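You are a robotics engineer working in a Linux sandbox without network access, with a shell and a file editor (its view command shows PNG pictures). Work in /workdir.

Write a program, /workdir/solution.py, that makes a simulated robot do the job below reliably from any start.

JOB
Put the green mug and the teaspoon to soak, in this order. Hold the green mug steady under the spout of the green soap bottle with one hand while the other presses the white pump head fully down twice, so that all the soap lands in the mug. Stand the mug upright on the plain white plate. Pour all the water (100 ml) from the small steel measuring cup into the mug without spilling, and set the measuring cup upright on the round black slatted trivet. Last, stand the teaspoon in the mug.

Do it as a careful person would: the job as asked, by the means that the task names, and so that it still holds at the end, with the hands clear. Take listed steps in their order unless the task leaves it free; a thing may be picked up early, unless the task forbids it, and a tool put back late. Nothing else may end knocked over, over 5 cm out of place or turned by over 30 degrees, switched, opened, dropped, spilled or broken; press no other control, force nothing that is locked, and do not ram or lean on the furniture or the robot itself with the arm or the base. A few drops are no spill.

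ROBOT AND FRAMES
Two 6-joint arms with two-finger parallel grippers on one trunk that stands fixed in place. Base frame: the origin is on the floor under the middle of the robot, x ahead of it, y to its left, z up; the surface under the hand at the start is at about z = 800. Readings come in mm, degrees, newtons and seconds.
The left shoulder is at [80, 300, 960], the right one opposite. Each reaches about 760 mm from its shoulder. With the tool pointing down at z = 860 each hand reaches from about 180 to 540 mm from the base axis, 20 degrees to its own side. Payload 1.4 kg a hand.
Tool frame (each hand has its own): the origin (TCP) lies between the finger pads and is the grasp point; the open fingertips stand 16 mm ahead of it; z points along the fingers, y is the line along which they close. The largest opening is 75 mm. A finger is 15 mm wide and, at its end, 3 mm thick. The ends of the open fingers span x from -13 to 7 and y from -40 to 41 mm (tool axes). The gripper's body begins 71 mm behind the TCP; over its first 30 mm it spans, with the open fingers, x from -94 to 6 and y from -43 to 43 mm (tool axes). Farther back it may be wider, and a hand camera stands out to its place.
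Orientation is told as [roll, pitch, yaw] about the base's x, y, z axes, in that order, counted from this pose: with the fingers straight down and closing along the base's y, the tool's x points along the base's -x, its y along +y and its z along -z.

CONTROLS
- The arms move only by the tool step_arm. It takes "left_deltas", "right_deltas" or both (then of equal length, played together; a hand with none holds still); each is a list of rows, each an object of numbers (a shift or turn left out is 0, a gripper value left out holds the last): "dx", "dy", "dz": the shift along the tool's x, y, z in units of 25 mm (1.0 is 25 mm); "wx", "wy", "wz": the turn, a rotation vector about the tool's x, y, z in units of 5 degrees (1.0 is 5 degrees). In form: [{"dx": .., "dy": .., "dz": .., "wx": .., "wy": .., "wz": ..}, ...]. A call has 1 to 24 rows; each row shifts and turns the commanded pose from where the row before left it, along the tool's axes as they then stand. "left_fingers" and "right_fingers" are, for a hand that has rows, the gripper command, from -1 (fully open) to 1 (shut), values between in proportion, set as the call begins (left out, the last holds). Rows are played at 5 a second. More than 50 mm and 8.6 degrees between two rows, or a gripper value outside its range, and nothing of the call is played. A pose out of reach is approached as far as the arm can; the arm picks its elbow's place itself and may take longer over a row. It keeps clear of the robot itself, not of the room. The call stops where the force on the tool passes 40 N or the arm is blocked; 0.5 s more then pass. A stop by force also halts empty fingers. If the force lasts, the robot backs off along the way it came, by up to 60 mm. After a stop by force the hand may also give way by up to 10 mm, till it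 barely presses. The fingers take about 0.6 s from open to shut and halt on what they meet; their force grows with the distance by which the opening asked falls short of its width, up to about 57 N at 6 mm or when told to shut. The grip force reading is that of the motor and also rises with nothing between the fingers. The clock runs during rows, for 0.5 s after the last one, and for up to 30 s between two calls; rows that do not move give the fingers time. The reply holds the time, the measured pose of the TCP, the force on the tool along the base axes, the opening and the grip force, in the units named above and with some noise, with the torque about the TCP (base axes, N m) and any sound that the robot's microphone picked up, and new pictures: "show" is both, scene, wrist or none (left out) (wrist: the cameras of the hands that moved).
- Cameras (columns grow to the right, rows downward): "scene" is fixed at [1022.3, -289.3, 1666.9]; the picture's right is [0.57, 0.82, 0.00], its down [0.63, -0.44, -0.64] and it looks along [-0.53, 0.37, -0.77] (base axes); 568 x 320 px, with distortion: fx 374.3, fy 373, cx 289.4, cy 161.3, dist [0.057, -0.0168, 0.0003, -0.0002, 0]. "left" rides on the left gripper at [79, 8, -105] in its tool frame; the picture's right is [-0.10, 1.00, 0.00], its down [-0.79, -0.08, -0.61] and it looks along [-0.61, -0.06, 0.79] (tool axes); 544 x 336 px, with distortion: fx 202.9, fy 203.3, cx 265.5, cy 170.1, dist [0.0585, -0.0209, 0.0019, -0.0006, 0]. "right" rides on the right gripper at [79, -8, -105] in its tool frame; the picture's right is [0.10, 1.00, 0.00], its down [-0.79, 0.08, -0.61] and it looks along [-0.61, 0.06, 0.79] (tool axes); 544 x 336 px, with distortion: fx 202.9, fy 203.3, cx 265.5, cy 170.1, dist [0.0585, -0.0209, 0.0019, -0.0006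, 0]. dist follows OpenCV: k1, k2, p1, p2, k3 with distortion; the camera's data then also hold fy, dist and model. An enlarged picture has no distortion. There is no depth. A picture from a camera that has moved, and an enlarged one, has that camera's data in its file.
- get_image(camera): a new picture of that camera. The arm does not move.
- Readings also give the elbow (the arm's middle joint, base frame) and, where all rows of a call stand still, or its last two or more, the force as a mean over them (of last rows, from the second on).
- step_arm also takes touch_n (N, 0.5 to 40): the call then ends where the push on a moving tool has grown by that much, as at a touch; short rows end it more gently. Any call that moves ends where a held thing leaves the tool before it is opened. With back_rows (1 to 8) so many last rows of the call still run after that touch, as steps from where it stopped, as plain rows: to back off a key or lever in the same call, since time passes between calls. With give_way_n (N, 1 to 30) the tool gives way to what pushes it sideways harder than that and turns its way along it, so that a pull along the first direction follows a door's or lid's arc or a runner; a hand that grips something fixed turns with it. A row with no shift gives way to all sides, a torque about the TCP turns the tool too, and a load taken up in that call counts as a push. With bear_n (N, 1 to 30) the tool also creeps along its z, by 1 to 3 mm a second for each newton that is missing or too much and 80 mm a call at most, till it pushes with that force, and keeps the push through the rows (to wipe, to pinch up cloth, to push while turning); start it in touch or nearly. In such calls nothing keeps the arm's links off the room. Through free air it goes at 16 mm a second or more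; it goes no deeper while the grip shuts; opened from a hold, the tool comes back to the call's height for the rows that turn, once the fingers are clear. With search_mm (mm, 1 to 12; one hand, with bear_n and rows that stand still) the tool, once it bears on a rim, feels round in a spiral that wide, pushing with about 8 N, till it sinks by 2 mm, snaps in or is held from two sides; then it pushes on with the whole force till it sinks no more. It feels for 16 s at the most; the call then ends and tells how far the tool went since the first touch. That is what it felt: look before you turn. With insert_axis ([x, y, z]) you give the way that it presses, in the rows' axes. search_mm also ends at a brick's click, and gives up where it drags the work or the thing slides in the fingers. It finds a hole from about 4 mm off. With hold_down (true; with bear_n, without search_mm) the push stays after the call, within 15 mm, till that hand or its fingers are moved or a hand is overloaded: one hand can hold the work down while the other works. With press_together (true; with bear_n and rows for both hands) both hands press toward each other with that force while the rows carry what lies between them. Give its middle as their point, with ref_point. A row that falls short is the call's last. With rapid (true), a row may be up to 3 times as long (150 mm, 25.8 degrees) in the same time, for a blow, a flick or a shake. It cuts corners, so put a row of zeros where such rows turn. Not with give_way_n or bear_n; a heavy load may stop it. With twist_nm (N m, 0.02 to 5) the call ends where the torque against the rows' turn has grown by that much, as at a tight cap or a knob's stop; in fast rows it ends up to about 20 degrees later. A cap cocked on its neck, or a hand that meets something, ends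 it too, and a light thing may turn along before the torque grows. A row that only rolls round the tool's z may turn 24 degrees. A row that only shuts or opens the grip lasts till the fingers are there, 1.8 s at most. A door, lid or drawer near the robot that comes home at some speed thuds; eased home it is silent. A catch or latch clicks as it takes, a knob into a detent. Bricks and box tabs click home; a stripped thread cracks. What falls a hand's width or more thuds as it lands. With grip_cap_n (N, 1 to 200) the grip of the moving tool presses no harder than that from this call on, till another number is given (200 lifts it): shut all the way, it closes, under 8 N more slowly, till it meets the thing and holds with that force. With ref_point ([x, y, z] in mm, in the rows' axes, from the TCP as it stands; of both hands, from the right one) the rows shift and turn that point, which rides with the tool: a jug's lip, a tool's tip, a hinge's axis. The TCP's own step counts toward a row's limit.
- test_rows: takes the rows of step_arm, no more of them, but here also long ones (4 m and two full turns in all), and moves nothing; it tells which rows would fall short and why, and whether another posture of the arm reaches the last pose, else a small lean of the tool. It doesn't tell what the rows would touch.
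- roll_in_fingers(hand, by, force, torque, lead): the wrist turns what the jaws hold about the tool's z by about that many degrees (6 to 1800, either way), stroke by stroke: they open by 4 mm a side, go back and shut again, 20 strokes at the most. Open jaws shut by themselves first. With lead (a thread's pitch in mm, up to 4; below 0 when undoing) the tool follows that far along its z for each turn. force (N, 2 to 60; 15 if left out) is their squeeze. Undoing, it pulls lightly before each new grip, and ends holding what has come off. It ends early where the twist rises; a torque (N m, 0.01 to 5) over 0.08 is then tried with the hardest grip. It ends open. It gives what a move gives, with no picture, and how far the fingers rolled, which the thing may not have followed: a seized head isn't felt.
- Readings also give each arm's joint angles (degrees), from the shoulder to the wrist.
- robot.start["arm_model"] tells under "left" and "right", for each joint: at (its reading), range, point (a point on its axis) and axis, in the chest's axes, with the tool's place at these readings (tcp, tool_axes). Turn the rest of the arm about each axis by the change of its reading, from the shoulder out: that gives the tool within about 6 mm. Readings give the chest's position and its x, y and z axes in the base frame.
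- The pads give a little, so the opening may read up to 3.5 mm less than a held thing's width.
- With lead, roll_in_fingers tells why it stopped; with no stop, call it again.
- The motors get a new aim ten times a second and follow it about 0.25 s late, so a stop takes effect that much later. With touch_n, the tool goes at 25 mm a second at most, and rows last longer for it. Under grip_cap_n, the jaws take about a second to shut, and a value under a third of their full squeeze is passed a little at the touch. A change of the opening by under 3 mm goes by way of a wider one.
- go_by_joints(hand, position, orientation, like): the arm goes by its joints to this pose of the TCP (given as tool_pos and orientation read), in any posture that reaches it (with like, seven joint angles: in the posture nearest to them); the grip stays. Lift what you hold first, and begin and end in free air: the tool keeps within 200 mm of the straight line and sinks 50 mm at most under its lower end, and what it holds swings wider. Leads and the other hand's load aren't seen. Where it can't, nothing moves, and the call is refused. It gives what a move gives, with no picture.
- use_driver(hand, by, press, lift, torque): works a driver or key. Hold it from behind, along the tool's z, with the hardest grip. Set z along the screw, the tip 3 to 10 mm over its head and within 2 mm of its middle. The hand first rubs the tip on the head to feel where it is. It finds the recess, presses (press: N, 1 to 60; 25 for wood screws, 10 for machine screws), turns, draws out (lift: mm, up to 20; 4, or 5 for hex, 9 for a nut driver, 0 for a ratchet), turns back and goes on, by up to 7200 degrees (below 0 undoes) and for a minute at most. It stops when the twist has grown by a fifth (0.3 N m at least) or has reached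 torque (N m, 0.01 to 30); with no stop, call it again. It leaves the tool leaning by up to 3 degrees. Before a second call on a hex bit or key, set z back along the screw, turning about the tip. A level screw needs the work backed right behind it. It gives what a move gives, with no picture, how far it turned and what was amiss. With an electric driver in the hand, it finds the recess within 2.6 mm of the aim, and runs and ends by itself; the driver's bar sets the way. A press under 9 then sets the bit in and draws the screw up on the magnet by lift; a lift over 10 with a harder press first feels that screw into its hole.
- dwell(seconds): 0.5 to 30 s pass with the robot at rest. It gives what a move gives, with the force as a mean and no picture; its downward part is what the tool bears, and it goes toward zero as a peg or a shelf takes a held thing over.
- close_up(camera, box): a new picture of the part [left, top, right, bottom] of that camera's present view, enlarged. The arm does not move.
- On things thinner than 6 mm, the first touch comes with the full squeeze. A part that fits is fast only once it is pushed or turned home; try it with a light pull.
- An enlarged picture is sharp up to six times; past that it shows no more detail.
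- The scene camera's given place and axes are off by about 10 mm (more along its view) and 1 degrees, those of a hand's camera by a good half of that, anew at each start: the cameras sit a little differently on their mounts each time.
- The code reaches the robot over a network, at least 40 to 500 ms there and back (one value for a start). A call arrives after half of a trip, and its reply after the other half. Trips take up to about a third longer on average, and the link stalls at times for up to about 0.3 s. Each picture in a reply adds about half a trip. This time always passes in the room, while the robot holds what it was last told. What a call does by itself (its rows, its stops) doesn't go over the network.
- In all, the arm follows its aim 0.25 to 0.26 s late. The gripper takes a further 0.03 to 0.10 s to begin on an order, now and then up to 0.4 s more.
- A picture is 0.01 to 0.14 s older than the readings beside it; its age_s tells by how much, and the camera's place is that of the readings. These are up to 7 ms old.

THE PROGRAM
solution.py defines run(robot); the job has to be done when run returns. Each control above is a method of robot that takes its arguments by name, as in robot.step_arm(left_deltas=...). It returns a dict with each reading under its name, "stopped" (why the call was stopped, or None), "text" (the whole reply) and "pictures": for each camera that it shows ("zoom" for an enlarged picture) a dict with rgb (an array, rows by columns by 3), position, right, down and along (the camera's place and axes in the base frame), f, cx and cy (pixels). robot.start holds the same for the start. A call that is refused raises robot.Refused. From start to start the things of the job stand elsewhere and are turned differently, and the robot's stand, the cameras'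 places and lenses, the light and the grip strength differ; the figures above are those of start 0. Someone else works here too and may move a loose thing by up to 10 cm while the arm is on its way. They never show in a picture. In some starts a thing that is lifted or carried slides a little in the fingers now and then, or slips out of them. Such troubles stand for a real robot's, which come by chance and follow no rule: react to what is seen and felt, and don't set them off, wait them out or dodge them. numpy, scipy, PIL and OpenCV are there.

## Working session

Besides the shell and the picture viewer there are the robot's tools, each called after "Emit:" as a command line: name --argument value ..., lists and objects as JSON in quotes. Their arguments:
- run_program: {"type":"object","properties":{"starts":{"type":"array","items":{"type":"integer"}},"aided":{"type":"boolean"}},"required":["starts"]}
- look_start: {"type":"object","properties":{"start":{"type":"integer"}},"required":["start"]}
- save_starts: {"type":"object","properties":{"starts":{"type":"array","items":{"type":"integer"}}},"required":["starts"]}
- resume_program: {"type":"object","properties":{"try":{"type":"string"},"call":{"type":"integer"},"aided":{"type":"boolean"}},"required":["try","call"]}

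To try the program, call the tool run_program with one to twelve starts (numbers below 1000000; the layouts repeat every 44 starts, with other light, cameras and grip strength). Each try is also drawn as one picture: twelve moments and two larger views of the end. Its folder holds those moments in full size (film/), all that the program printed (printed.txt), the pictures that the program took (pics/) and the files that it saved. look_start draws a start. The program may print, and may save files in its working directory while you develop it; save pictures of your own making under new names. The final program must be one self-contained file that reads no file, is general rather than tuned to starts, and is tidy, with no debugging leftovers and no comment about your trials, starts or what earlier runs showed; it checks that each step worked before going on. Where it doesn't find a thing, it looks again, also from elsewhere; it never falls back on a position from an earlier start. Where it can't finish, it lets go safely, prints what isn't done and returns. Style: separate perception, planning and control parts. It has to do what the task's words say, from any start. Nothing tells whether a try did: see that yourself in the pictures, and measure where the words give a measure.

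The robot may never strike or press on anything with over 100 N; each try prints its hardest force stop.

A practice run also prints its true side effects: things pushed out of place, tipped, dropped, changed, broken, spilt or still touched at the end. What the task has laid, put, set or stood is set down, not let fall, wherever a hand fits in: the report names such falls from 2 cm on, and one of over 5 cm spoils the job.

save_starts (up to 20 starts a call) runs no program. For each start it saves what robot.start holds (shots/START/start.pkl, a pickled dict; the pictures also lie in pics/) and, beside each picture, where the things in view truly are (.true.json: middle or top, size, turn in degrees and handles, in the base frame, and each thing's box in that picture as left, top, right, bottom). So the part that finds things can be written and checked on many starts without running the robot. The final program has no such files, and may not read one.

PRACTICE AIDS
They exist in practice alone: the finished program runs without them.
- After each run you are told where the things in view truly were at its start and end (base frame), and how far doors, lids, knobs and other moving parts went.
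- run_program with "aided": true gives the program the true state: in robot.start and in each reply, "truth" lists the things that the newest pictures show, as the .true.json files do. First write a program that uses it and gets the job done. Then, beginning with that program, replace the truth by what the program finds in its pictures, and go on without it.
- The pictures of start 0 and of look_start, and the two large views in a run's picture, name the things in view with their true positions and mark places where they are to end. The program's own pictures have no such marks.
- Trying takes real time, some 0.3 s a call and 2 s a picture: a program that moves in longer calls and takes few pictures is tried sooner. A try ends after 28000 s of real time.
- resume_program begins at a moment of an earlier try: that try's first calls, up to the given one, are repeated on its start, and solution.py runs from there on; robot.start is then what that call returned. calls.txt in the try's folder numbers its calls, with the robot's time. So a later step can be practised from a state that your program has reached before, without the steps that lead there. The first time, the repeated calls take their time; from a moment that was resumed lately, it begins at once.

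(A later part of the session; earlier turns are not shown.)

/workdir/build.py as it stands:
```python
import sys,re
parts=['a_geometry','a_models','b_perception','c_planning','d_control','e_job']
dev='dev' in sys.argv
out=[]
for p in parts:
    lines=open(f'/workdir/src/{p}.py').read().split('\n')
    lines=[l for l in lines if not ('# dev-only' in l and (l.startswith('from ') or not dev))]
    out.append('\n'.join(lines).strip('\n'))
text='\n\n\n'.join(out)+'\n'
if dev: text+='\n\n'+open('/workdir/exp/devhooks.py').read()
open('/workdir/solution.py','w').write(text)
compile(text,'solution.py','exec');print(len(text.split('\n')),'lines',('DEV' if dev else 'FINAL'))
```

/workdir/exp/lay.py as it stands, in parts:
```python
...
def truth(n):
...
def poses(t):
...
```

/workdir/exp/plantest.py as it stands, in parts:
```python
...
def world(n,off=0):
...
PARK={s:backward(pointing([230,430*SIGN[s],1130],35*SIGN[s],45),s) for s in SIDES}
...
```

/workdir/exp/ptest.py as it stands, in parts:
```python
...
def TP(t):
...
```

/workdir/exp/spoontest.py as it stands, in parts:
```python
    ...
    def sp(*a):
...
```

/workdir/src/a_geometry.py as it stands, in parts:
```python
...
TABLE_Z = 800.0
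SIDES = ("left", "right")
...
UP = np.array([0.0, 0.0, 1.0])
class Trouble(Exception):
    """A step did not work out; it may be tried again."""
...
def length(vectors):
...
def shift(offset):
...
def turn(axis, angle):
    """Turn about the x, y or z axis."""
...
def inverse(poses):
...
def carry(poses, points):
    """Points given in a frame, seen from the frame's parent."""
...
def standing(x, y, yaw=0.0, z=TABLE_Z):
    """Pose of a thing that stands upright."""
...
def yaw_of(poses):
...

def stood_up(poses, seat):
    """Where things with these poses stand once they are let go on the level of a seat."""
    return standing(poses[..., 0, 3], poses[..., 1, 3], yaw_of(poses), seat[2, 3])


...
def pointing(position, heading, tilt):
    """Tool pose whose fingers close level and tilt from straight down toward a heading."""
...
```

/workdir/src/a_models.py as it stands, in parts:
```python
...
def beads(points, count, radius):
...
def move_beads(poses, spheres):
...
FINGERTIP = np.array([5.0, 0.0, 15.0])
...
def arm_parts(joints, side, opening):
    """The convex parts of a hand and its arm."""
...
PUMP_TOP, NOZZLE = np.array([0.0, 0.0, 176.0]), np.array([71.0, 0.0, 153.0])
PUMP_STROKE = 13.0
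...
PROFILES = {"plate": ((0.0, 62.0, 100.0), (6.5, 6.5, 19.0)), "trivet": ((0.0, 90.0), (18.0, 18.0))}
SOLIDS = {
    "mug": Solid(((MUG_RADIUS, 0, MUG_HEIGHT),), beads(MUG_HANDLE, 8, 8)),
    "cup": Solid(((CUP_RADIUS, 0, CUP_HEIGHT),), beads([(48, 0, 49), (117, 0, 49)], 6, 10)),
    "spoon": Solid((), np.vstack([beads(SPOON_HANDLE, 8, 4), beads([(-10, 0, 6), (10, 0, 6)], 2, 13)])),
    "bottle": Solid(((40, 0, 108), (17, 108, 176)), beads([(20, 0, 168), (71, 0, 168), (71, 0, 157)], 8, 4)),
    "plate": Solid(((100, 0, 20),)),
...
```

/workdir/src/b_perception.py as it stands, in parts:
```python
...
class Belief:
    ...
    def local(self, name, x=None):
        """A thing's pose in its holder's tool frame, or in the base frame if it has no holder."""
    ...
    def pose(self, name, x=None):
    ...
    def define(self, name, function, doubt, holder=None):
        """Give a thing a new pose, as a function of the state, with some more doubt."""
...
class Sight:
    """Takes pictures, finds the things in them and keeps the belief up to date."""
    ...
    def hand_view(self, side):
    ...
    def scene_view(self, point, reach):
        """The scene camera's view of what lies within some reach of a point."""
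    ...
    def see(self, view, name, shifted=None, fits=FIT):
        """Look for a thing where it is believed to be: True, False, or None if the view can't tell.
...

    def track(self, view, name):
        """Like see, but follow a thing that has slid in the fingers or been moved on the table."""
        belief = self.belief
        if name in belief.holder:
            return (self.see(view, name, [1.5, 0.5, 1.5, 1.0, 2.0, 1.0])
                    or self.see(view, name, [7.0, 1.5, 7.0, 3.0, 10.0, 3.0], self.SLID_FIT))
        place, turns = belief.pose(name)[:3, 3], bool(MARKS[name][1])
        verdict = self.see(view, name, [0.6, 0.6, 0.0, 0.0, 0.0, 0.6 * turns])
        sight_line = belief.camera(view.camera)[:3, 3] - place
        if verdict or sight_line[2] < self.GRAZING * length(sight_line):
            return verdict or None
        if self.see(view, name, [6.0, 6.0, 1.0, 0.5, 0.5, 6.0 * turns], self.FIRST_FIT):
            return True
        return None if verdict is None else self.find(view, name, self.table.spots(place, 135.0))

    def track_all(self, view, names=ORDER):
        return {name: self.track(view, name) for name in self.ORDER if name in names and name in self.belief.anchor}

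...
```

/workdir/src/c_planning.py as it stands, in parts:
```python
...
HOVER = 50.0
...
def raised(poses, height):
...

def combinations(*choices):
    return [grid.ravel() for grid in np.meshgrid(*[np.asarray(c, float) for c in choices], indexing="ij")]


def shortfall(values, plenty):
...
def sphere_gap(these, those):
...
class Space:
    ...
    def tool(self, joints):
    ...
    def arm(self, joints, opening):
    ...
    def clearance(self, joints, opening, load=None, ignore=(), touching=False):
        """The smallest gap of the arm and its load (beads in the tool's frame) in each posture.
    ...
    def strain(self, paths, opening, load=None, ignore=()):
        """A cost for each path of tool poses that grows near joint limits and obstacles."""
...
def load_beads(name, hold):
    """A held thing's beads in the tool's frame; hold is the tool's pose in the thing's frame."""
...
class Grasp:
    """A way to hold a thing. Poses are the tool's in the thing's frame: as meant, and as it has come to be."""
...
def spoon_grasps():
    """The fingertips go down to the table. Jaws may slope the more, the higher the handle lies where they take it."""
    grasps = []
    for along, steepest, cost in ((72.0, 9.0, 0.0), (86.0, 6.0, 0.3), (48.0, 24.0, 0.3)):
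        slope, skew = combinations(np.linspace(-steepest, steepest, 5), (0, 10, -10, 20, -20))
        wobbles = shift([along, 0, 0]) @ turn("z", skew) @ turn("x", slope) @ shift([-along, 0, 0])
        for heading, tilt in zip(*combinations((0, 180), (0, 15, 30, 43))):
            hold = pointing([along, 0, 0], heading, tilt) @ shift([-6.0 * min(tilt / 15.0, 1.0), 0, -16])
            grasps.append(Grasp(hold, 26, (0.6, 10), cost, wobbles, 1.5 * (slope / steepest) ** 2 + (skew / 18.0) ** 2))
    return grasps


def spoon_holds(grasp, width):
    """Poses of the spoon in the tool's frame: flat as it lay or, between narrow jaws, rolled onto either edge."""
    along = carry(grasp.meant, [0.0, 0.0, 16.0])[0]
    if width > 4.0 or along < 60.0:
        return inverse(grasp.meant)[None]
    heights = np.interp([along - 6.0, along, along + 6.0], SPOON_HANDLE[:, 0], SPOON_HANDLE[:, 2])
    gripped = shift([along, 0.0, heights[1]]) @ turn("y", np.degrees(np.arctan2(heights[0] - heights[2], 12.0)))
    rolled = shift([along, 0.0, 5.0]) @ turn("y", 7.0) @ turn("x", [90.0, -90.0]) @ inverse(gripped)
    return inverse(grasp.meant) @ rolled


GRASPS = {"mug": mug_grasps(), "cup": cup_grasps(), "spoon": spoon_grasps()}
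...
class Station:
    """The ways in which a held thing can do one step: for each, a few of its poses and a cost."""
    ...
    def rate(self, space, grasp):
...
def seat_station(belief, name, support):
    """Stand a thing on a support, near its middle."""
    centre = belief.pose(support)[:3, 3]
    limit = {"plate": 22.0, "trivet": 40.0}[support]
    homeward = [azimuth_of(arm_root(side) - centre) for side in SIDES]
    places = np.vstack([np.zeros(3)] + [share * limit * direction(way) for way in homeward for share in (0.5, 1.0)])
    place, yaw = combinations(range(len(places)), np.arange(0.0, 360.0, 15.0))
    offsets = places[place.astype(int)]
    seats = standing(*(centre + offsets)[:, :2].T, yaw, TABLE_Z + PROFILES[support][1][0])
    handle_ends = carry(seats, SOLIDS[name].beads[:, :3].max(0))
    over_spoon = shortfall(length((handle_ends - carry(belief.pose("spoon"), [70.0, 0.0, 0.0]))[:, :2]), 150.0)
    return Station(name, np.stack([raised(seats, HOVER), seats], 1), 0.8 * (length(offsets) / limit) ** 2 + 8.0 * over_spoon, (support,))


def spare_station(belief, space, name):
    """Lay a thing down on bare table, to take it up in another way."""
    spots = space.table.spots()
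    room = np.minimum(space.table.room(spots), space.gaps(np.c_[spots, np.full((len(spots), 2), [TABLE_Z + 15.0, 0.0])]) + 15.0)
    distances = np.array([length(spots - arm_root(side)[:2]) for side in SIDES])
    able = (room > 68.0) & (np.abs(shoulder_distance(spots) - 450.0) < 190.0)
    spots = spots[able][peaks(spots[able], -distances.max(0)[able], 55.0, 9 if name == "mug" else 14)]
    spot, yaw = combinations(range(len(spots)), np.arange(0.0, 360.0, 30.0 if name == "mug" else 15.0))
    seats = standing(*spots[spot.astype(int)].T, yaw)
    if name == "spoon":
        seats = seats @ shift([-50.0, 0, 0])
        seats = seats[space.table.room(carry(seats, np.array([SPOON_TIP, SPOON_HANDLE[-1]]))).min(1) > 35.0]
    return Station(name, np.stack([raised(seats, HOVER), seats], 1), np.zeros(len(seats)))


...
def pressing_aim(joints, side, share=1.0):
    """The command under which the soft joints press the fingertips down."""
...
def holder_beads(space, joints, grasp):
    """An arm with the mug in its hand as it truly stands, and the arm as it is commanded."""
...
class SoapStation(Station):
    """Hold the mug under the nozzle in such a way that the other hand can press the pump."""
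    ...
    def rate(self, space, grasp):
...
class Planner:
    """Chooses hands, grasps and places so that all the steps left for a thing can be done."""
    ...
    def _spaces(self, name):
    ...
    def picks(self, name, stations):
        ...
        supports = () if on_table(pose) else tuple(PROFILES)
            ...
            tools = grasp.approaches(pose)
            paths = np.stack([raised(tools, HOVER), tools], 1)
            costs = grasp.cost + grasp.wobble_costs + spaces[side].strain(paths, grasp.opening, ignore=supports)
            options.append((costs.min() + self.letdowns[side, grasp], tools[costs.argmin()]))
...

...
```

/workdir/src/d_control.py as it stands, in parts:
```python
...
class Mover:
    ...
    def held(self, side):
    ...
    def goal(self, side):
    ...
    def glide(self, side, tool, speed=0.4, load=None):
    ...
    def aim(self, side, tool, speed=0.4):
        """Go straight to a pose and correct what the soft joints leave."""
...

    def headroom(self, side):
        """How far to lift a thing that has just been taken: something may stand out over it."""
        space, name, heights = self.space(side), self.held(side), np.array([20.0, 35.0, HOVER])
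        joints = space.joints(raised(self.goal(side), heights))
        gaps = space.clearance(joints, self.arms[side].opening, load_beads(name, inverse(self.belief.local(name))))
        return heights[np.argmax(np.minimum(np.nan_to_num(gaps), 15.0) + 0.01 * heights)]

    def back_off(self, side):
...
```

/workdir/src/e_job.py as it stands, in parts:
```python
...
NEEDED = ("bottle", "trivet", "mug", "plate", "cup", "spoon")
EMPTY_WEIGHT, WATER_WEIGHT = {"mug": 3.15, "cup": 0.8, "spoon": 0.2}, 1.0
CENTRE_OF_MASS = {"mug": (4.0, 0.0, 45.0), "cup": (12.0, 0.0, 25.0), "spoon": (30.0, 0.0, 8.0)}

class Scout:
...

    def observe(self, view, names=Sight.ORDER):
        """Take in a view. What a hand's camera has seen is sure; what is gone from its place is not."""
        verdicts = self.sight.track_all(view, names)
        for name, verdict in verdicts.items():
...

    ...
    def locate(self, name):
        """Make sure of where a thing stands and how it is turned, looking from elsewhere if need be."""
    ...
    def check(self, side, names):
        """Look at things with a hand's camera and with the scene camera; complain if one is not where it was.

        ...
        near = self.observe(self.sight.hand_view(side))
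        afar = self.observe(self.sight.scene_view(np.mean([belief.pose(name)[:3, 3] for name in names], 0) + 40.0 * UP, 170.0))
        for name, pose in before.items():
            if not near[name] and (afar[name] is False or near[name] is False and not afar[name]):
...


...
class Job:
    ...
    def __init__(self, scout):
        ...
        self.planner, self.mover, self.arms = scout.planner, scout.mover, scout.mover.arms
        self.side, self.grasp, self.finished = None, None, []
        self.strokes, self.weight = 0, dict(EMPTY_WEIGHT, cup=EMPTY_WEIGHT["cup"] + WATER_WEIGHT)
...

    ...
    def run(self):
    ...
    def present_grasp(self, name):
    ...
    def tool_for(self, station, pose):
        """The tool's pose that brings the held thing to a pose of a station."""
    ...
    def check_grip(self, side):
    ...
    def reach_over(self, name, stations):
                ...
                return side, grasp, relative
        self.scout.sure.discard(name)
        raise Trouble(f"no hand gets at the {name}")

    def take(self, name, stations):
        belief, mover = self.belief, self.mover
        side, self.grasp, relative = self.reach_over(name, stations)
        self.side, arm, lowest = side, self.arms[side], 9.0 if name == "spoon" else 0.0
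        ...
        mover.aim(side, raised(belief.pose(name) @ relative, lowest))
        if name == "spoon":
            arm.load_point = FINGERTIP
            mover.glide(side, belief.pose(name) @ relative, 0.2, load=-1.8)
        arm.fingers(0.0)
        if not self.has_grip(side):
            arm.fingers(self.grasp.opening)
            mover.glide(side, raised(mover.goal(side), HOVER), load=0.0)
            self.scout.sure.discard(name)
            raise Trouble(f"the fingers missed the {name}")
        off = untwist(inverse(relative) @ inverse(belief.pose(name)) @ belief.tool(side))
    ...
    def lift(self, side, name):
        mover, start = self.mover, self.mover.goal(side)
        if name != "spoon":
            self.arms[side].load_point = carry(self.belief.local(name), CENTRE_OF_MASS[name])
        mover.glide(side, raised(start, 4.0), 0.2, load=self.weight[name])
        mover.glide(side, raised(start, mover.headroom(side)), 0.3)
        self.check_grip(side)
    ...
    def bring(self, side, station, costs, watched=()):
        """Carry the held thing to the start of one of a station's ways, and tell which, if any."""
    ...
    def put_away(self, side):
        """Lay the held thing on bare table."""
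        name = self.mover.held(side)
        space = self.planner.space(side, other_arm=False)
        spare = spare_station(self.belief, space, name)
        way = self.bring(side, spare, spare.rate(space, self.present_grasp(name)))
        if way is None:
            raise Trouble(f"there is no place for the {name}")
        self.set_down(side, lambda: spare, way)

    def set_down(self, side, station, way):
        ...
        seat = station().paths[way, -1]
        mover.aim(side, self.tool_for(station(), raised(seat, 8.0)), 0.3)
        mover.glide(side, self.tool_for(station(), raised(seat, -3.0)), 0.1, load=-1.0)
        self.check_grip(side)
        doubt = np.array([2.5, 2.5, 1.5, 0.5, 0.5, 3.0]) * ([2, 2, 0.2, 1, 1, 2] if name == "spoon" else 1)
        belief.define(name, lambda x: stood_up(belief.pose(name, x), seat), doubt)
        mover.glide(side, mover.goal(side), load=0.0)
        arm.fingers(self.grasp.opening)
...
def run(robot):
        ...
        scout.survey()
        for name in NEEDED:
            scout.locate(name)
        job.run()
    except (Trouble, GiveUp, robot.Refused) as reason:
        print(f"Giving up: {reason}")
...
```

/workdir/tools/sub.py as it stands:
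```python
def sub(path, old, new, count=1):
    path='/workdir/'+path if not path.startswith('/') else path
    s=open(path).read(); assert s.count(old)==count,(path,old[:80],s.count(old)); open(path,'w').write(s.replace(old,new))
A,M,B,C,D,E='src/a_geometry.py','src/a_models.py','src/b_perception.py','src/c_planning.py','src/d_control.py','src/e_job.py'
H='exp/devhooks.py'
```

```bash
cd /workdir
PYTHONPATH=tools python3 - <<'E'
from sub import *
sub(C,'''def combinations(*choices):''','''def descents(poses):
    """For each pose, the way straight down to it."""
    return raised(poses[:, None], np.linspace(HOVER, 0.0, 3))


def combinations(*choices):''')
sub(C,'''    return Station(name, np.stack([raised(seats, HOVER), seats], 1), 0.8 * (length(offsets) / limit) ** 2 + 8.0 * over_spoon, (support,))''',
'''    return Station(name, descents(seats), costs, (support,))''')
sub(C,'''    handle_ends = carry(seats, SOLIDS[name].beads[:, :3].max(0))
    over_spoon = shortfall(length((handle_ends - carry(belief.pose("spoon"), [70.0, 0.0, 0.0]))[:, :2]), 150.0)
''','''    costs = 0.8 * (length(offsets) / limit) ** 2
    if "spoon" in belief.anchor:
        handle_ends = carry(seats, SOLIDS[name].beads[:, :3].max(0))
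        costs += 8.0 * shortfall(length((handle_ends - carry(belief.pose("spoon"), [70.0, 0.0, 0.0]))[:, :2]), 150.0)
''')
sub(C,'''    """Stand a thing on a support, near its middle."""''','''    """Stand a thing on a support, near its middle and with its handle away from the spoon."""''')
sub(C,'''    return Station(name, np.stack([raised(seats, HOVER), seats], 1), np.zeros(len(seats)))''','''    return Station(name, descents(seats), np.zeros(len(seats)))''')
sub(C,'''            paths = np.stack([raised(tools, HOVER), tools], 1)
            costs = grasp.cost + grasp.wobble_costs + spaces[side].strain(paths, grasp.opening, ignore=supports)''',
'''            costs = grasp.cost + grasp.wobble_costs + spaces[side].strain(descents(tools), grasp.opening, ignore=supports)''')
sub(C,'''        wobbles = shift([along, 0, 0]) @ turn("z", skew) @ turn("x", slope) @ shift([-along, 0, 0])
''','''        wobbles = raised(shift([along, 0, 0]), 0.18 * np.abs(slope)) @ turn("z", skew) @ turn("x", slope) @ shift([-along, 0, 0])
''')
sub(C,'''    along = carry(grasp.meant, [0.0, 0.0, 16.0])[0]
    if width > 4.0 or along < 60.0:
        return inverse(grasp.meant)[None]
''','''    if width > 3.3:
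        return inverse(grasp.meant)[None]
    along = carry(grasp.meant, [0.0, 0.0, 16.0])[0]
''')
sub(C,'''    rolled = shift([along, 0.0, 5.0]) @''','''    rolled = shift([along, 0.0, max(heights[1] - 2.0, 5.0)]) @''')
sub(D,'''    def headroom(self, side):
        """How far to lift a thing that has just been taken: something may stand out over it."""
        space, name, heights = self.space(side), self.held(side), np.array([20.0, 35.0, HOVER])
        joints = space.joints(raised(self.goal(side), heights))
        gaps = space.clearance(joints, self.arms[side].opening, load_beads(name, inverse(self.belief.local(name))))
        return heights[np.argmax(np.minimum(np.nan_to_num(gaps), 15.0) + 0.01 * heights)]
''','''    def headroom(self, side, tool):
        """How far to lift a thing that has been taken at this pose: something may stand out over it."""
        name, heights = self.held(side), np.array([22.0, 35.0, HOVER])
        load = load_beads(name, inverse(self.belief.local(name)))
        costs = self.space(side).strain(raised(tool, heights)[:, None], self.arms[side].opening, load, tuple(PROFILES))
        return heights[np.argmin(costs - 0.03 * heights)]
''')
sub(E,'''        mover, start = self.mover, self.mover.goal(side)
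        if name != "spoon":''','''        mover, start = self.mover, self.mover.goal(side)
        self.taken_at = start
        if name != "spoon":''')
sub(E,"raised(start, mover.headroom(side))","raised(start, mover.headroom(side, start))")
sub(E,"self.side, self.grasp, self.finished = None, None, []","self.side, self.grasp, self.taken_at, self.finished = None, None, None, []")
sub(E,'''        """Lay the held thing on bare table."""
        name = self.mover.held(side)
        space = self.planner.space(side, other_arm=False)
        spare = spare_station(self.belief, space, name)
        way = self.bring(side, spare, spare.rate(space, self.present_grasp(name)))
        if way is None:
            raise Trouble(f"there is no place for the {name}")
        self.set_down(side, lambda: spare, way)
''','''        """Lay the held thing on bare table, or else where it was taken."""
        name = self.mover.held(side)
        space = self.planner.space(side, other_arm=False)
        origin = Station(name, descents(self.taken_at[None] @ inverse(self.grasp.meant)), np.zeros(1))
        for place in (spare_station(self.belief, space, name), origin):
            way = self.bring(side, place, place.rate(space, self.present_grasp(name)))
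            if way is not None:
                return self.set_down(side, lambda: place, way)
        raise Trouble(f"there is no place for the {name}")
''')
sub(E,'''        mover.aim(side, self.tool_for(station(), raised(seat, 8.0)), 0.3)
        mover.glide(side, self.tool_for(station(), raised(seat, -3.0)), 0.1, load=-1.0)
        self.check_grip(side)
        doubt = np.array([2.5, 2.5, 1.5, 0.5, 0.5, 3.0]) * ([2, 2, 0.2, 1, 1, 2] if name == "spoon" else 1)
        belief.define(name, lambda x: stood_up(belief.pose(name, x), seat), doubt)
''','''        if name == "spoon":
            mover.glide(side, self.tool_for(station(), raised(seat, 4.0)), 0.2)
        else:
            mover.aim(side, self.tool_for(station(), raised(seat, 8.0)), 0.3)
            mover.glide(side, self.tool_for(station(), raised(seat, -3.0)), 0.1, load=-1.0)
        self.check_grip(side)
        level = seat[2, 3] if supports else TABLE_Z
        belief.define(name, lambda x: stood_up(belief.pose(name, x), level), SETTLING[name])
''')
sub(E,'''        self.scout.sure.discard(name)
        self.scout.check(side, (name,) + supports)
        for support in supports:
''','''        self.scout.sure.discard(name)
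        if not supports:
            self.scout.observe(self.sight.hand_view(side))
        for support in supports:
            self.scout.check(side, (name, support))
''')
sub(E,'''CENTRE_OF_MASS = {''','''SETTLING = {"mug": (2.5, 2.5, 1.5, 0.5, 0.5, 3.0), "cup": (2.5, 2.5, 1.5, 0.5, 0.5, 3.0), "spoon": (5.0, 9.0, 0.3, 0.5, 0.5, 7.0)}
CENTRE_OF_MASS = {''')
sub(A,'''def stood_up(poses, seat):
    """Where things with these poses stand once they are let go on the level of a seat."""
    return standing(poses[..., 0, 3], poses[..., 1, 3], yaw_of(poses), seat[2, 3])''','''def stood_up(poses, level):
    """Where things with these poses stand once they are let go on a level."""
    return standing(poses[..., 0, 3], poses[..., 1, 3], yaw_of(poses), level)''')
# steady
sub(B,'''    def track(self, view, name):
        """Like see, but follow a thing that has slid in the fingers or been moved on the table."""
        belief = self.belief
        if name in belief.holder:
            return (self.see(view, name, [1.5, 0.5, 1.5, 1.0, 2.0, 1.0])
''','''    def track(self, view, name, steady=False):
        """Like see, but follow a thing that has slid in the fingers or been moved on the table, unless it is steady."""
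        belief = self.belief
        if steady:
            return self.see(view, name) or None
        if name in belief.holder:
            return (self.see(view, name, [1.5, 0.5, 1.5, 1.0, 2.0, 1.0])
''')
sub(B,'''        if self.see(view, name, [6.0, 6.0, 1.0, 0.5, 0.5, 6.0 * turns], self.FIRST_FIT):''','''        if self.see(view, name, [6.0, 6.0, 1.0, 0.5, 0.5, 6.0 * turns], self.FIRST_FIT | self.SLID_FIT):''')
sub(B,'''    def track_all(self, view, names=ORDER):
        return {name: self.track(view, name) for name''','''    def track_all(self, view, names=ORDER, steady=()):
        return {name: self.track(view, name, name in steady) for name''')
sub(E,'''    def observe(self, view, names=Sight.ORDER):''','''    def observe(self, view, names=Sight.ORDER, steady=()):''')
sub(E,"verdicts = self.sight.track_all(view, names)","verdicts = self.sight.track_all(view, names, steady)")
sub(E,'''        afar = self.observe(self.sight.scene_view(np.mean([belief.pose(name)[:3, 3] for name in names], 0) + 40.0 * UP, 170.0))
''','''        middle = np.mean([belief.pose(name)[:3, 3] for name in names], 0) + 40.0 * UP
        afar = self.observe(self.sight.scene_view(middle, 170.0), steady=[name for name in near if near[name] and name not in belief.holder])
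''')
sub(E,'''        for name in NEEDED:
            scout.locate(name)
        job.run()''','''        for name in NEEDED:
            with suppress(GiveUp):
                scout.locate(name)
        job.run()''')
E
sed -n 1,17p src/a_geometry.py; python3 --version
```

```text
"""Soak a mug and a teaspoon: soap, plate, water, trivet, spoon.

The file has five parts: geometry, perception, planning, control and the job itself.
Lengths are in mm, angles in degrees, forces in N. Poses are 4x4 matrices in the base frame.
"""
from collections import Counter
from dataclasses import dataclass, field, replace

import cv2
import numpy as np
from scipy.spatial.distance import cdist
from scipy.spatial.transform import Rotation

# ======================================================================================
# GEOMETRY: poses, the arms, the things of the job
# ======================================================================================

Python 3.13.15
```

```bash
cd /workdir && PYTHONPATH=tools python3 - <<'E'
from sub import *
sub(A,"from collections import Counter\n","from collections import Counter\nfrom contextlib import suppress\n")
E
python3 build.py dev; cd exp; python3 plan2.py 0; python3 - <<'E'
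from plantest import *
for n in (2,4,27,28,35,42,5):
    T=TP(truth(n));print(n,{k:(T[k][:2,3].round().astype(int).tolist(),int(yaw_of(T[k]))) for k in T})
E
cd ..; python3 tools/grid.py view/a.jpg 2 1.2 shots/35/pics/000_scene.png shots/4/pics/000_scene.png shots/27/pics/000_scene.png shots/42/pics/000_scene.png
```

```text
2380 lines DEV
4 {'bottle': ([764, -14], -135), 'mug': ([573, -137], -130), 'plate': ([768, -304], -48), 'cup': ([515, -19], 152)} dist [770, 759] [744, 680] plate 708
{'left': 8, 'right': 15}
   left hold [2, 3] soap [] seat 0
   right hold [1, 2, 3, 9, 13, 17, 21, 25, 29, 33, 37, 41, 45, 49, 53, 57, 61, 65, 69, 73, 77] soap [(1, 4.2), (2, 4.1), (3, 4.1), (9, 4.2), (13, 5.9), (17, 4.2), (25, 4.2), (29, 6.8), (33, 4.6), (37, 5.4), (41, 4.5), (45, 5.4), (49, 4.9), (53, 5.4), (57, 6.6), (61, 5.4), (65, 4.3), (69, 5.4), (73, 4.2), (77, 5.4)] seat 21
27 {'bottle': ([764, -14], -135), 'mug': ([607, -169], -147), 'plate': ([779, -288], -72), 'cup': ([483, 68], -148)} dist [770, 759] [744, 680] plate 719
{'left': 8, 'right': 15}
   left hold [2, 3] soap [] seat 0
   right hold [1, 2, 3, 9, 13, 17, 21, 25, 29, 33, 37, 41, 45, 49, 53, 57, 61, 65, 69, 73, 77] soap [(1, 4.2), (2, 4.1), (3, 4.1), (9, 4.2), (13, 5.9), (17, 4.2), (25, 4.2), (29, 6.8), (33, 4.6), (37, 5.4), (41, 4.5), (45, 5.4), (49, 4.9), (53, 5.4), (57, 6.6), (61, 5.4), (65, 4.3), (69, 5.4), (73, 4.2), (77, 5.4)] seat 21
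35 {'bottle': ([764, -85], -135), 'mug': ([593, -202], -132), 'plate': ([785, -382], -23), 'cup': ([446, -42], 176)} dist [802, 736] [782, 660] plate 729
{'left': 0, 'right': 29}
   left hold [2, 3] soap [] seat 0
   right hold [0, 1, 2, 3, 8, 9, 13, 16, 17, 21, 24, 25, 28, 29, 32, 33, 36, 37, 40, 41, 44, 45, 49, 52, 53, 57, 60, 61, 64, 65, 68, 69, 72, 73, 76, 77] soap [] seat 3
42 {'bottle': ([764, -14], -135), 'mug': ([622, -124], 50), 'plate': ([783, -306], -39), 'cup': ([632, 46], -139)} dist [770, 759] [744, 680] plate 723
{'left': 8, 'right': 15}
   left hold [2, 3] soap [] seat 0
   right hold [1, 2, 3, 9, 13, 17, 21, 25, 29, 33, 37, 41, 45, 49, 53, 57, 61, 65, 69, 73, 77] soap [(1, 6.1), (2, 6.1), (3, 6.1), (9, 6.2), (13, 7.8), (17, 6.2), (25, 6.2), (29, 8.8), (33, 6.6), (37, 7.4), (41, 6.5), (45, 7.4), (49, 6.8), (53, 7.4), (57, 8.6), (61, 7.4), (65, 6.2), (69, 7.4), (73, 6.2), (77, 7.4)] seat 3
2 {'mug': ([619, -62], -35), 'cup': ([535, 113], 144), 'spoon': ([498, 325], -39), 'plate': ([767, -198], 135), 'trivet': ([771, 247], 135), 'bottle': ([764, 57], -135), 'roll': ([934, -410], 45), 'jug': ([658, 446], 45)}
4 {'mug': ([573, -137], -130), 'cup': ([515, -19], 152), 'spoon': ([603, 149], -169), 'plate': ([768, -304], -48), 'trivet': ([771, 177], 135), 'bottle': ([764, -14], -135), 'roll': ([934, -481], 45), 'jug': ([658, 375], 45)}
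27 {'mug': ([607, -169], -147), 'cup': ([483, 68], -148), 'spoon': ([523, 174], 22), 'plate': ([779, -288], -72), 'trivet': ([771, 177], 135), 'bottle': ([764, -14], -135), 'roll': ([934, -481], 45), 'jug': ([658, 375], 45)}
28 {'mug': ([578, -67], -107), 'cup': ([416, 103], 38), 'spoon': ([652, 149], 126), 'plate': ([761, -218], 28), 'trivet': ([776, 262], -42), 'bottle': ([764, 57], -135), 'roll': ([934, -410], 45), 'jug': ([658, 446], 45)}
35 {'mug': ([593, -202], -132), 'cup': ([446, -42], 176), 'spoon': ([568, 107], -141), 'plate': ([785, -382], -23), 'trivet': ([815, 138], 59), 'bottle': ([764, -85], -135), 'roll': ([934, -552], 45), 'jug': ([658, 304], 45)}
42 {'mug': ([622, -124], 50), 'cup': ([632, 46], -139), 'spoon': ([443, 260], -52), 'plate': ([783, -306], -39), 'trivet': ([771, 177], 135), 'bottle': ([764, -14], -135), 'roll': ([934, -481], 45), 'jug': ([658, 375], 45)}
5 {'mug': ([476, -221], -114), 'cup': ([396, -6], -103), 'spoon': ([590, -113], 99), 'plate': ([383, -484], -137), 'trivet': ([775, -182], 176), 'bottle': ([580, -300], 180), 'roll': ([370, -750], 0), 'jug': ([780, 50], 0)}
```

View /workdir/view/a.jpg

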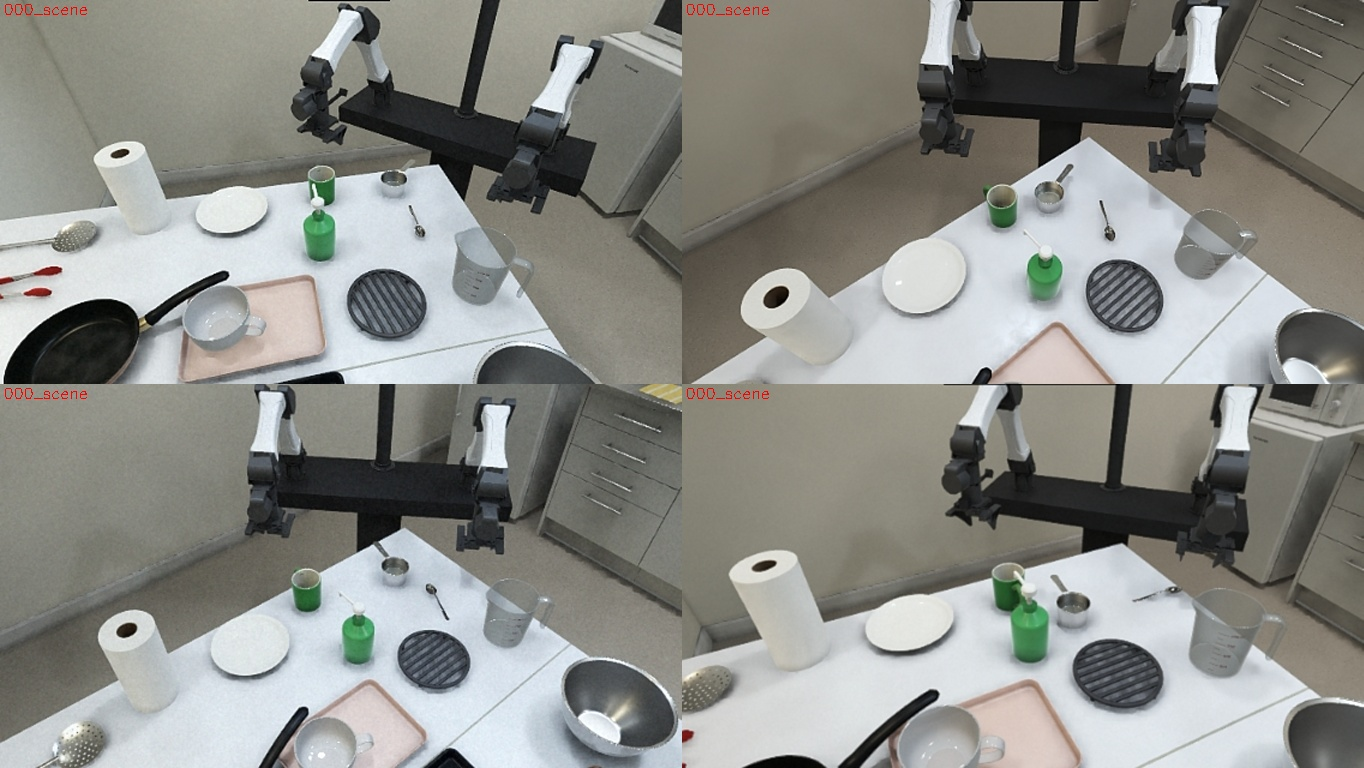

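```bash
cd /workdir/exp && cat > t52.py <<'E'
from plantest import *
import c_planning as C
def pp(belief):
    top = carry(belief.pose("bottle"), PUMP_TOP)
    heading, tilt, roll = combinations(np.arange(0.0, 360.0, 6.0), (48,58, 66, 74, 82, 90), (0,45,-45,90,-90))
    touch = pointing(top, heading, tilt) @ turn('z',roll) @ shift(-FINGERTIP)
    pp.par=np.c_[heading,tilt,roll]
    return np.stack([raised(touch, 25.0), touch, raised(touch, -PUMP_STROKE)], 1), ((tilt - 50.0) / 35.0) ** 2 + np.abs(roll)/90
C.press_paths=pp
for n,off in ((35,0),(35,-4),(4,-5)):
    B,tb,T=world(n,off)
    for s in SIDES: B.joints[s]=PARK[s].copy()
    P=Planner(B,tb);S=SoapStation(P);sp=P._spaces('mug')['left'];print(n,off,len(S.presses['right']),len(S.presses['left']))
    res=[]
    spout=move_beads(B.pose('bottle'),SOLIDS['bottle'].beads)
    for gi in (1,2,3):
        g=GRASPS['mug'][gi];c=Station.rate(S,sp,g);print(' g',gi,np.isfinite(c).sum(),np.sort(c)[:3].round(1))
        for way in np.flatnonzero(np.isfinite(c)):
            j=sp.joints(S.paths[way,-1]@g.hold);body,cmd=holder_beads(sp,j,g)
            for p in S.presses['right']:
                res.append((sphere_gap(body,p.body).min(),sphere_gap(cmd,p.command).min(),sphere_gap(spout,p.body).min(),c[way],gi,way,*pp.par[p.way],p.cost))
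    res=np.array(res)
    if len(res):
      for r in (0,45,-45,90,-90):
        q=res[res[:,8]==r]
        if len(q): print(q[np.argsort(-np.minimum(q[:,0]-8,q[:,1]+2))[:2]].round(1))
E
python3 t52.py
```

```text
35 0 55 0
 g 1 0 [inf inf inf]
 g 2 4 [5.8 6.2 6.4]
 g 3 28 [2.4 2.5 2.7]
[[ 12.3  -4.1   3.7   3.8   3.  172.   18.   74.    0.    1.8]
 [  5.8  -3.6  -1.8   3.9   3.   52.   24.   82.    0.    1.1]]
[[ -7.9 -15.2   4.9   5.4   3.  265.   18.   82.   45.    1.4]
 [ -8.6  -8.5   9.9   4.6   3.  293.   12.   90.   45.    1.9]]
[[ 30.1  19.1   6.1   4.7   3.  292.   66.   90.  -45.    5.3]
 [ 23.   15.7   6.1   3.1   3.  142.   66.   90.  -45.    5.3]]
[[  2.1  -8.1  10.7   5.4   3.  265.   18.   74.   90.    1.6]
 [  1.5   1.6  -3.2   3.9   3.  262.   42.   90.   90.    5. ]]
[[-12.4 -15.5   6.7   3.9   3.  262.   30.   90.  -90.    2.6]
 [-13.8 -17.4   6.7   4.7   3.  292.   30.   90.  -90.    2.6]]
35 -4 40 0
 g 1 0 [inf inf inf]
 g 2 0 [inf inf inf]
 g 3 13 [3.2 3.6 3.8]
[[  5.   -4.6   1.5   5.4   3.  172.   18.   82.    0.    1.4]
 [  3.5  -4.7   1.5   5.    3.  142.   18.   82.    0.    1.4]]
[[ -7.9 -16.7   4.9   6.6   3.  265.   18.   82.   45.    1.8]
 [ -8.6  -6.2   9.9   4.8   3.  293.   12.   90.   45.    1.9]]
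[[ -8.7 -14.2   2.4   5.5   3.  292.   24.   90.  -45.    1.9]
 [ -9.9 -17.6   2.4   5.4   3.  172.   24.   90.  -45.    1.9]]
[[  2.1  -9.8  10.7   6.6   3.  265.   18.   74.   90.    2.2]
 [ -0.1  -0.2  11.4   6.6   3.  265.   18.   82.   90.    2. ]]
[[-12.4 -14.4   6.7   4.8   3.  262.   30.   90.  -90.    2.6]
 [-13.8 -14.9   6.7   5.5   3.  292.   30.   90.  -90.    2.6]]
4 -5 17 4
 g 1 0 [inf inf inf]
 g 2 14 [3.2 3.5 3.6]
 g 3 17 [2.4 2.6 2.6]
[[  1.4  -8.   -2.3   5.1   3.  202.   30.   90.    0.    3.8]
 [  1.3  -4.6  -1.    3.3   3.   82.   24.   90.    0.    3. ]]
[[ -7.3  -3.4   8.2   6.    3.  291.   18.   90.   45.    2.9]
 [ -8.4  -7.5   8.2   4.6   3.  293.   18.   90.   45.    2.9]]
[[ 23.4   8.7  -1.4   6.    3.  291.   48.   90.  -45.    4.9]
 [ 18.8   5.4  -1.4   5.5   3.  261.   48.   90.  -45.    4.9]]
[[ -7.1  -6.7  11.4   5.    2.  265.   18.   82.   90.    3.2]
 [-10.8  -7.5  11.4   4.2   2.  145.   18.   82.   90.    3.2]]
[[ -6.6 -11.2   2.7   4.6   3.  292.   36.   90.  -90.    3. ]
 [ -7.1 -10.2   2.7   5.5   3.  261.   36.   90.  -90.    3. ]]
```

```bash
cd /workdir/exp && cat > t53.py <<'E'
from plantest import *
import c_planning as C
names=['f1','f2','palm','motor','cam','w','el','fore','up','mug']
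def pp(belief):
    top = carry(belief.pose("bottle"), PUMP_TOP)
    heading, tilt, roll = combinations(np.arange(0.0, 360.0, 6.0), (58, 66, 74, 82, 90), (0,20,-20))
    touch = pointing(top, heading, tilt) @ turn('z',roll) @ shift(-FINGERTIP)
    pp.par=np.c_[heading,tilt,roll]
    return np.stack([raised(touch, 25.0), touch, raised(touch, -PUMP_STROKE)], 1), ((tilt - 50.0) / 35.0) ** 2 + np.abs(roll)/90
C.press_paths=pp
def closest(A,Bp): return min((round(float(sphere_gap(a.reshape(-1,4),b.reshape(-1,4)).min()),1),names[i],names[j]) for i,a in enumerate(A) for j,b in enumerate(Bp))
GR=[GRASPS['mug'][3]]+[Grasp(pointing([a, 0, z], 180, t), 44, (9, 19), 0.3) for a,z,t in ((69,66,67),(70,62,76),(70,68,76),(70,62,85))]
for n,off in ((35,0),(35,-4),(4,-5)):
    B,tb,T=world(n,off)
    for s in SIDES: B.joints[s]=PARK[s].copy()
    P=Planner(B,tb);S=SoapStation(P);sp=P._spaces('mug')['left'];sr=P.space('right');print(n,off,len(S.presses['right']),len(S.presses['left']))
    aside, height, yaw = combinations((0, 8, -8, 15, -15), (24, 13), np.arange(0.0, 360.0, 12.0))
    for gi,g in enumerate(GR):
        res=[];c=Station.rate(S,sp,g)
        for way in np.flatnonzero(np.isfinite(c)):
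            j=sp.joints(S.paths[way,-1]@g.hold);body,cmd=holder_beads(sp,j,g)
            for p in S.presses['right']:
                res.append((min(sphere_gap(body,p.body).min()-8,sphere_gap(cmd,p.command).min()+2),way,p.way))
        if not res: print(' g',gi,'none');continue
        m,way,pw=max(res);j=sp.joints(S.paths[way,-1]@g.hold);jr=sr.joints(pp(B)[0][pw])
        print(' g',gi,np.isfinite(c).sum(),round(m,1),(aside[way],height[way],yaw[way]),pp.par[pw],'body',closest(sp.arm(j,19)+[move_beads(sp.tool(j),load_beads('mug',g.hold))],sr.arm(jr,2)),'cmd',closest(arm_parts(j,'left',19),arm_parts(pressing_aim(jr[-1],'right',np.linspace(0,1,6)),'right',2)),j.round(),jr[-1].round())
E
python3 t53.py
```

```text
35 0 28 0
 g 0 28 -2.0 (np.float64(-15.0), np.float64(13.0), np.float64(264.0)) [24. 74. 20.] body (3.4, 'f2', 'cam') cmd (-4.0, 'f2', 'palm') [-29.  66.  49.  -0. -20.  -9.] [ 13.  63.  41.   2.  10. -17.]
 g 1 29 7.6 (np.float64(-15.0), np.float64(13.0), np.float64(252.0)) [24. 74. 20.] body (16.4, 'mug', 'cam') cmd (5.0, 'f2', 'palm') [-25.  78.  25.  15. -34. -17.] [ 13.  63.  41.   2.  10. -17.]
 g 2 24 5.8 (np.float64(0.0), np.float64(24.0), np.float64(252.0)) [30. 82. 20.] body (11.9, 'mug', 'cam') cmd (5.2, 'f2', 'palm') [-25.  76.  35.  -3. -37. -11.] [ 11.  61.  52. -15.  18. -17.]
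 g 3 47 7.5 (np.float64(8.0), np.float64(13.0), np.float64(252.0)) [30. 82. 20.] body (19.4, 'mug', 'cam') cmd (0.2, 'f2', 'f1') [-25.  83.  23.   2. -37. -11.] [ 11.  61.  52. -15.  18. -17.]
 g 4 none
35 -4 17 0
 g 0 13 -1.0 (np.float64(-8.0), np.float64(24.0), np.float64(264.0)) [30. 82. 20.] body (5.9, 'mug', 'cam') cmd (-3.0, 'f2', 'palm') [-28.  77.  24.  18. -21.  -9.] [ 11.  68.  39.  -5.  19. -17.]
 g 1 14 0.1 (np.float64(-8.0), np.float64(24.0), np.float64(264.0)) [30. 82. 20.] body (5.9, 'mug', 'cam') cmd (0.2, 'f2', 'palm') [-28.  75.  29.  15. -21.  -9.] [ 11.  68.  39.  -5.  19. -17.]
 g 2 20 5.1 (np.float64(-8.0), np.float64(24.0), np.float64(252.0)) [24. 82. 20.] body (13.4, 'f2', 'cam') cmd (3.1, 'f2', 'palm') [-24.  82.  23.   7. -38. -11.] [ 13.  65.  45.  -8.  11. -18.]
 g 3 39 5.5 (np.float64(-8.0), np.float64(13.0), np.float64(252.0)) [24. 82. 20.] body (13.3, 'f2', 'cam') cmd (5.3, 'f2', 'palm') [-24.  82.  23.   6. -38. -11.] [ 13.  65.  45.  -8.  11. -18.]
 g 4 none
4 -5 4 0
 g 0 17 -4.1 (np.float64(-15.0), np.float64(13.0), np.float64(252.0)) [24. 90. 20.] body (1.0, 'mug', 'cam') cmd (7.4, 'f2', 'palm') [-18.  74.  31.  21. -40. -21.] [ 19.  74.  36. -14.   5. -20.]
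 g 1 18 -1.4 (np.float64(-8.0), np.float64(13.0), np.float64(252.0)) [24. 90. 20.] body (3.7, 'f2', 'cam') cmd (5.2, 'f2', 'palm') [-18.  78.  24.  24. -40. -21.] [ 19.  74.  36. -14.   5. -20.]
 g 2 14 0.9 (np.float64(15.0), np.float64(24.0), np.float64(252.0)) [24. 90. 20.] body (5.8, 'f2', 'cam') cmd (-1.9, 'f2', 'palm') [-18.  82.  23.  10. -43. -13.] [ 19.  74.  36. -14.   5. -20.]
 g 3 27 1.2 (np.float64(15.0), np.float64(13.0), np.float64(252.0)) [24. 90. 20.] body (4.3, 'f2', 'cam') cmd (-4.4, 'f2', 'palm') [-18.  82.  24.   9. -43. -13.] [ 19.  74.  36. -14.   5. -20.]
 g 4 none
```

```bash
cd /workdir && ls && wc -l src/*.py
```

```text
build.py
exp
pics
runs
shots
solution.py
src
start0
tools
view
   211 src/a_geometry.py
    93 src/a_models.py
   696 src/b_perception.py
   564 src/c_planning.py
   203 src/d_control.py
   520 src/e_job.py
  2287 total
```

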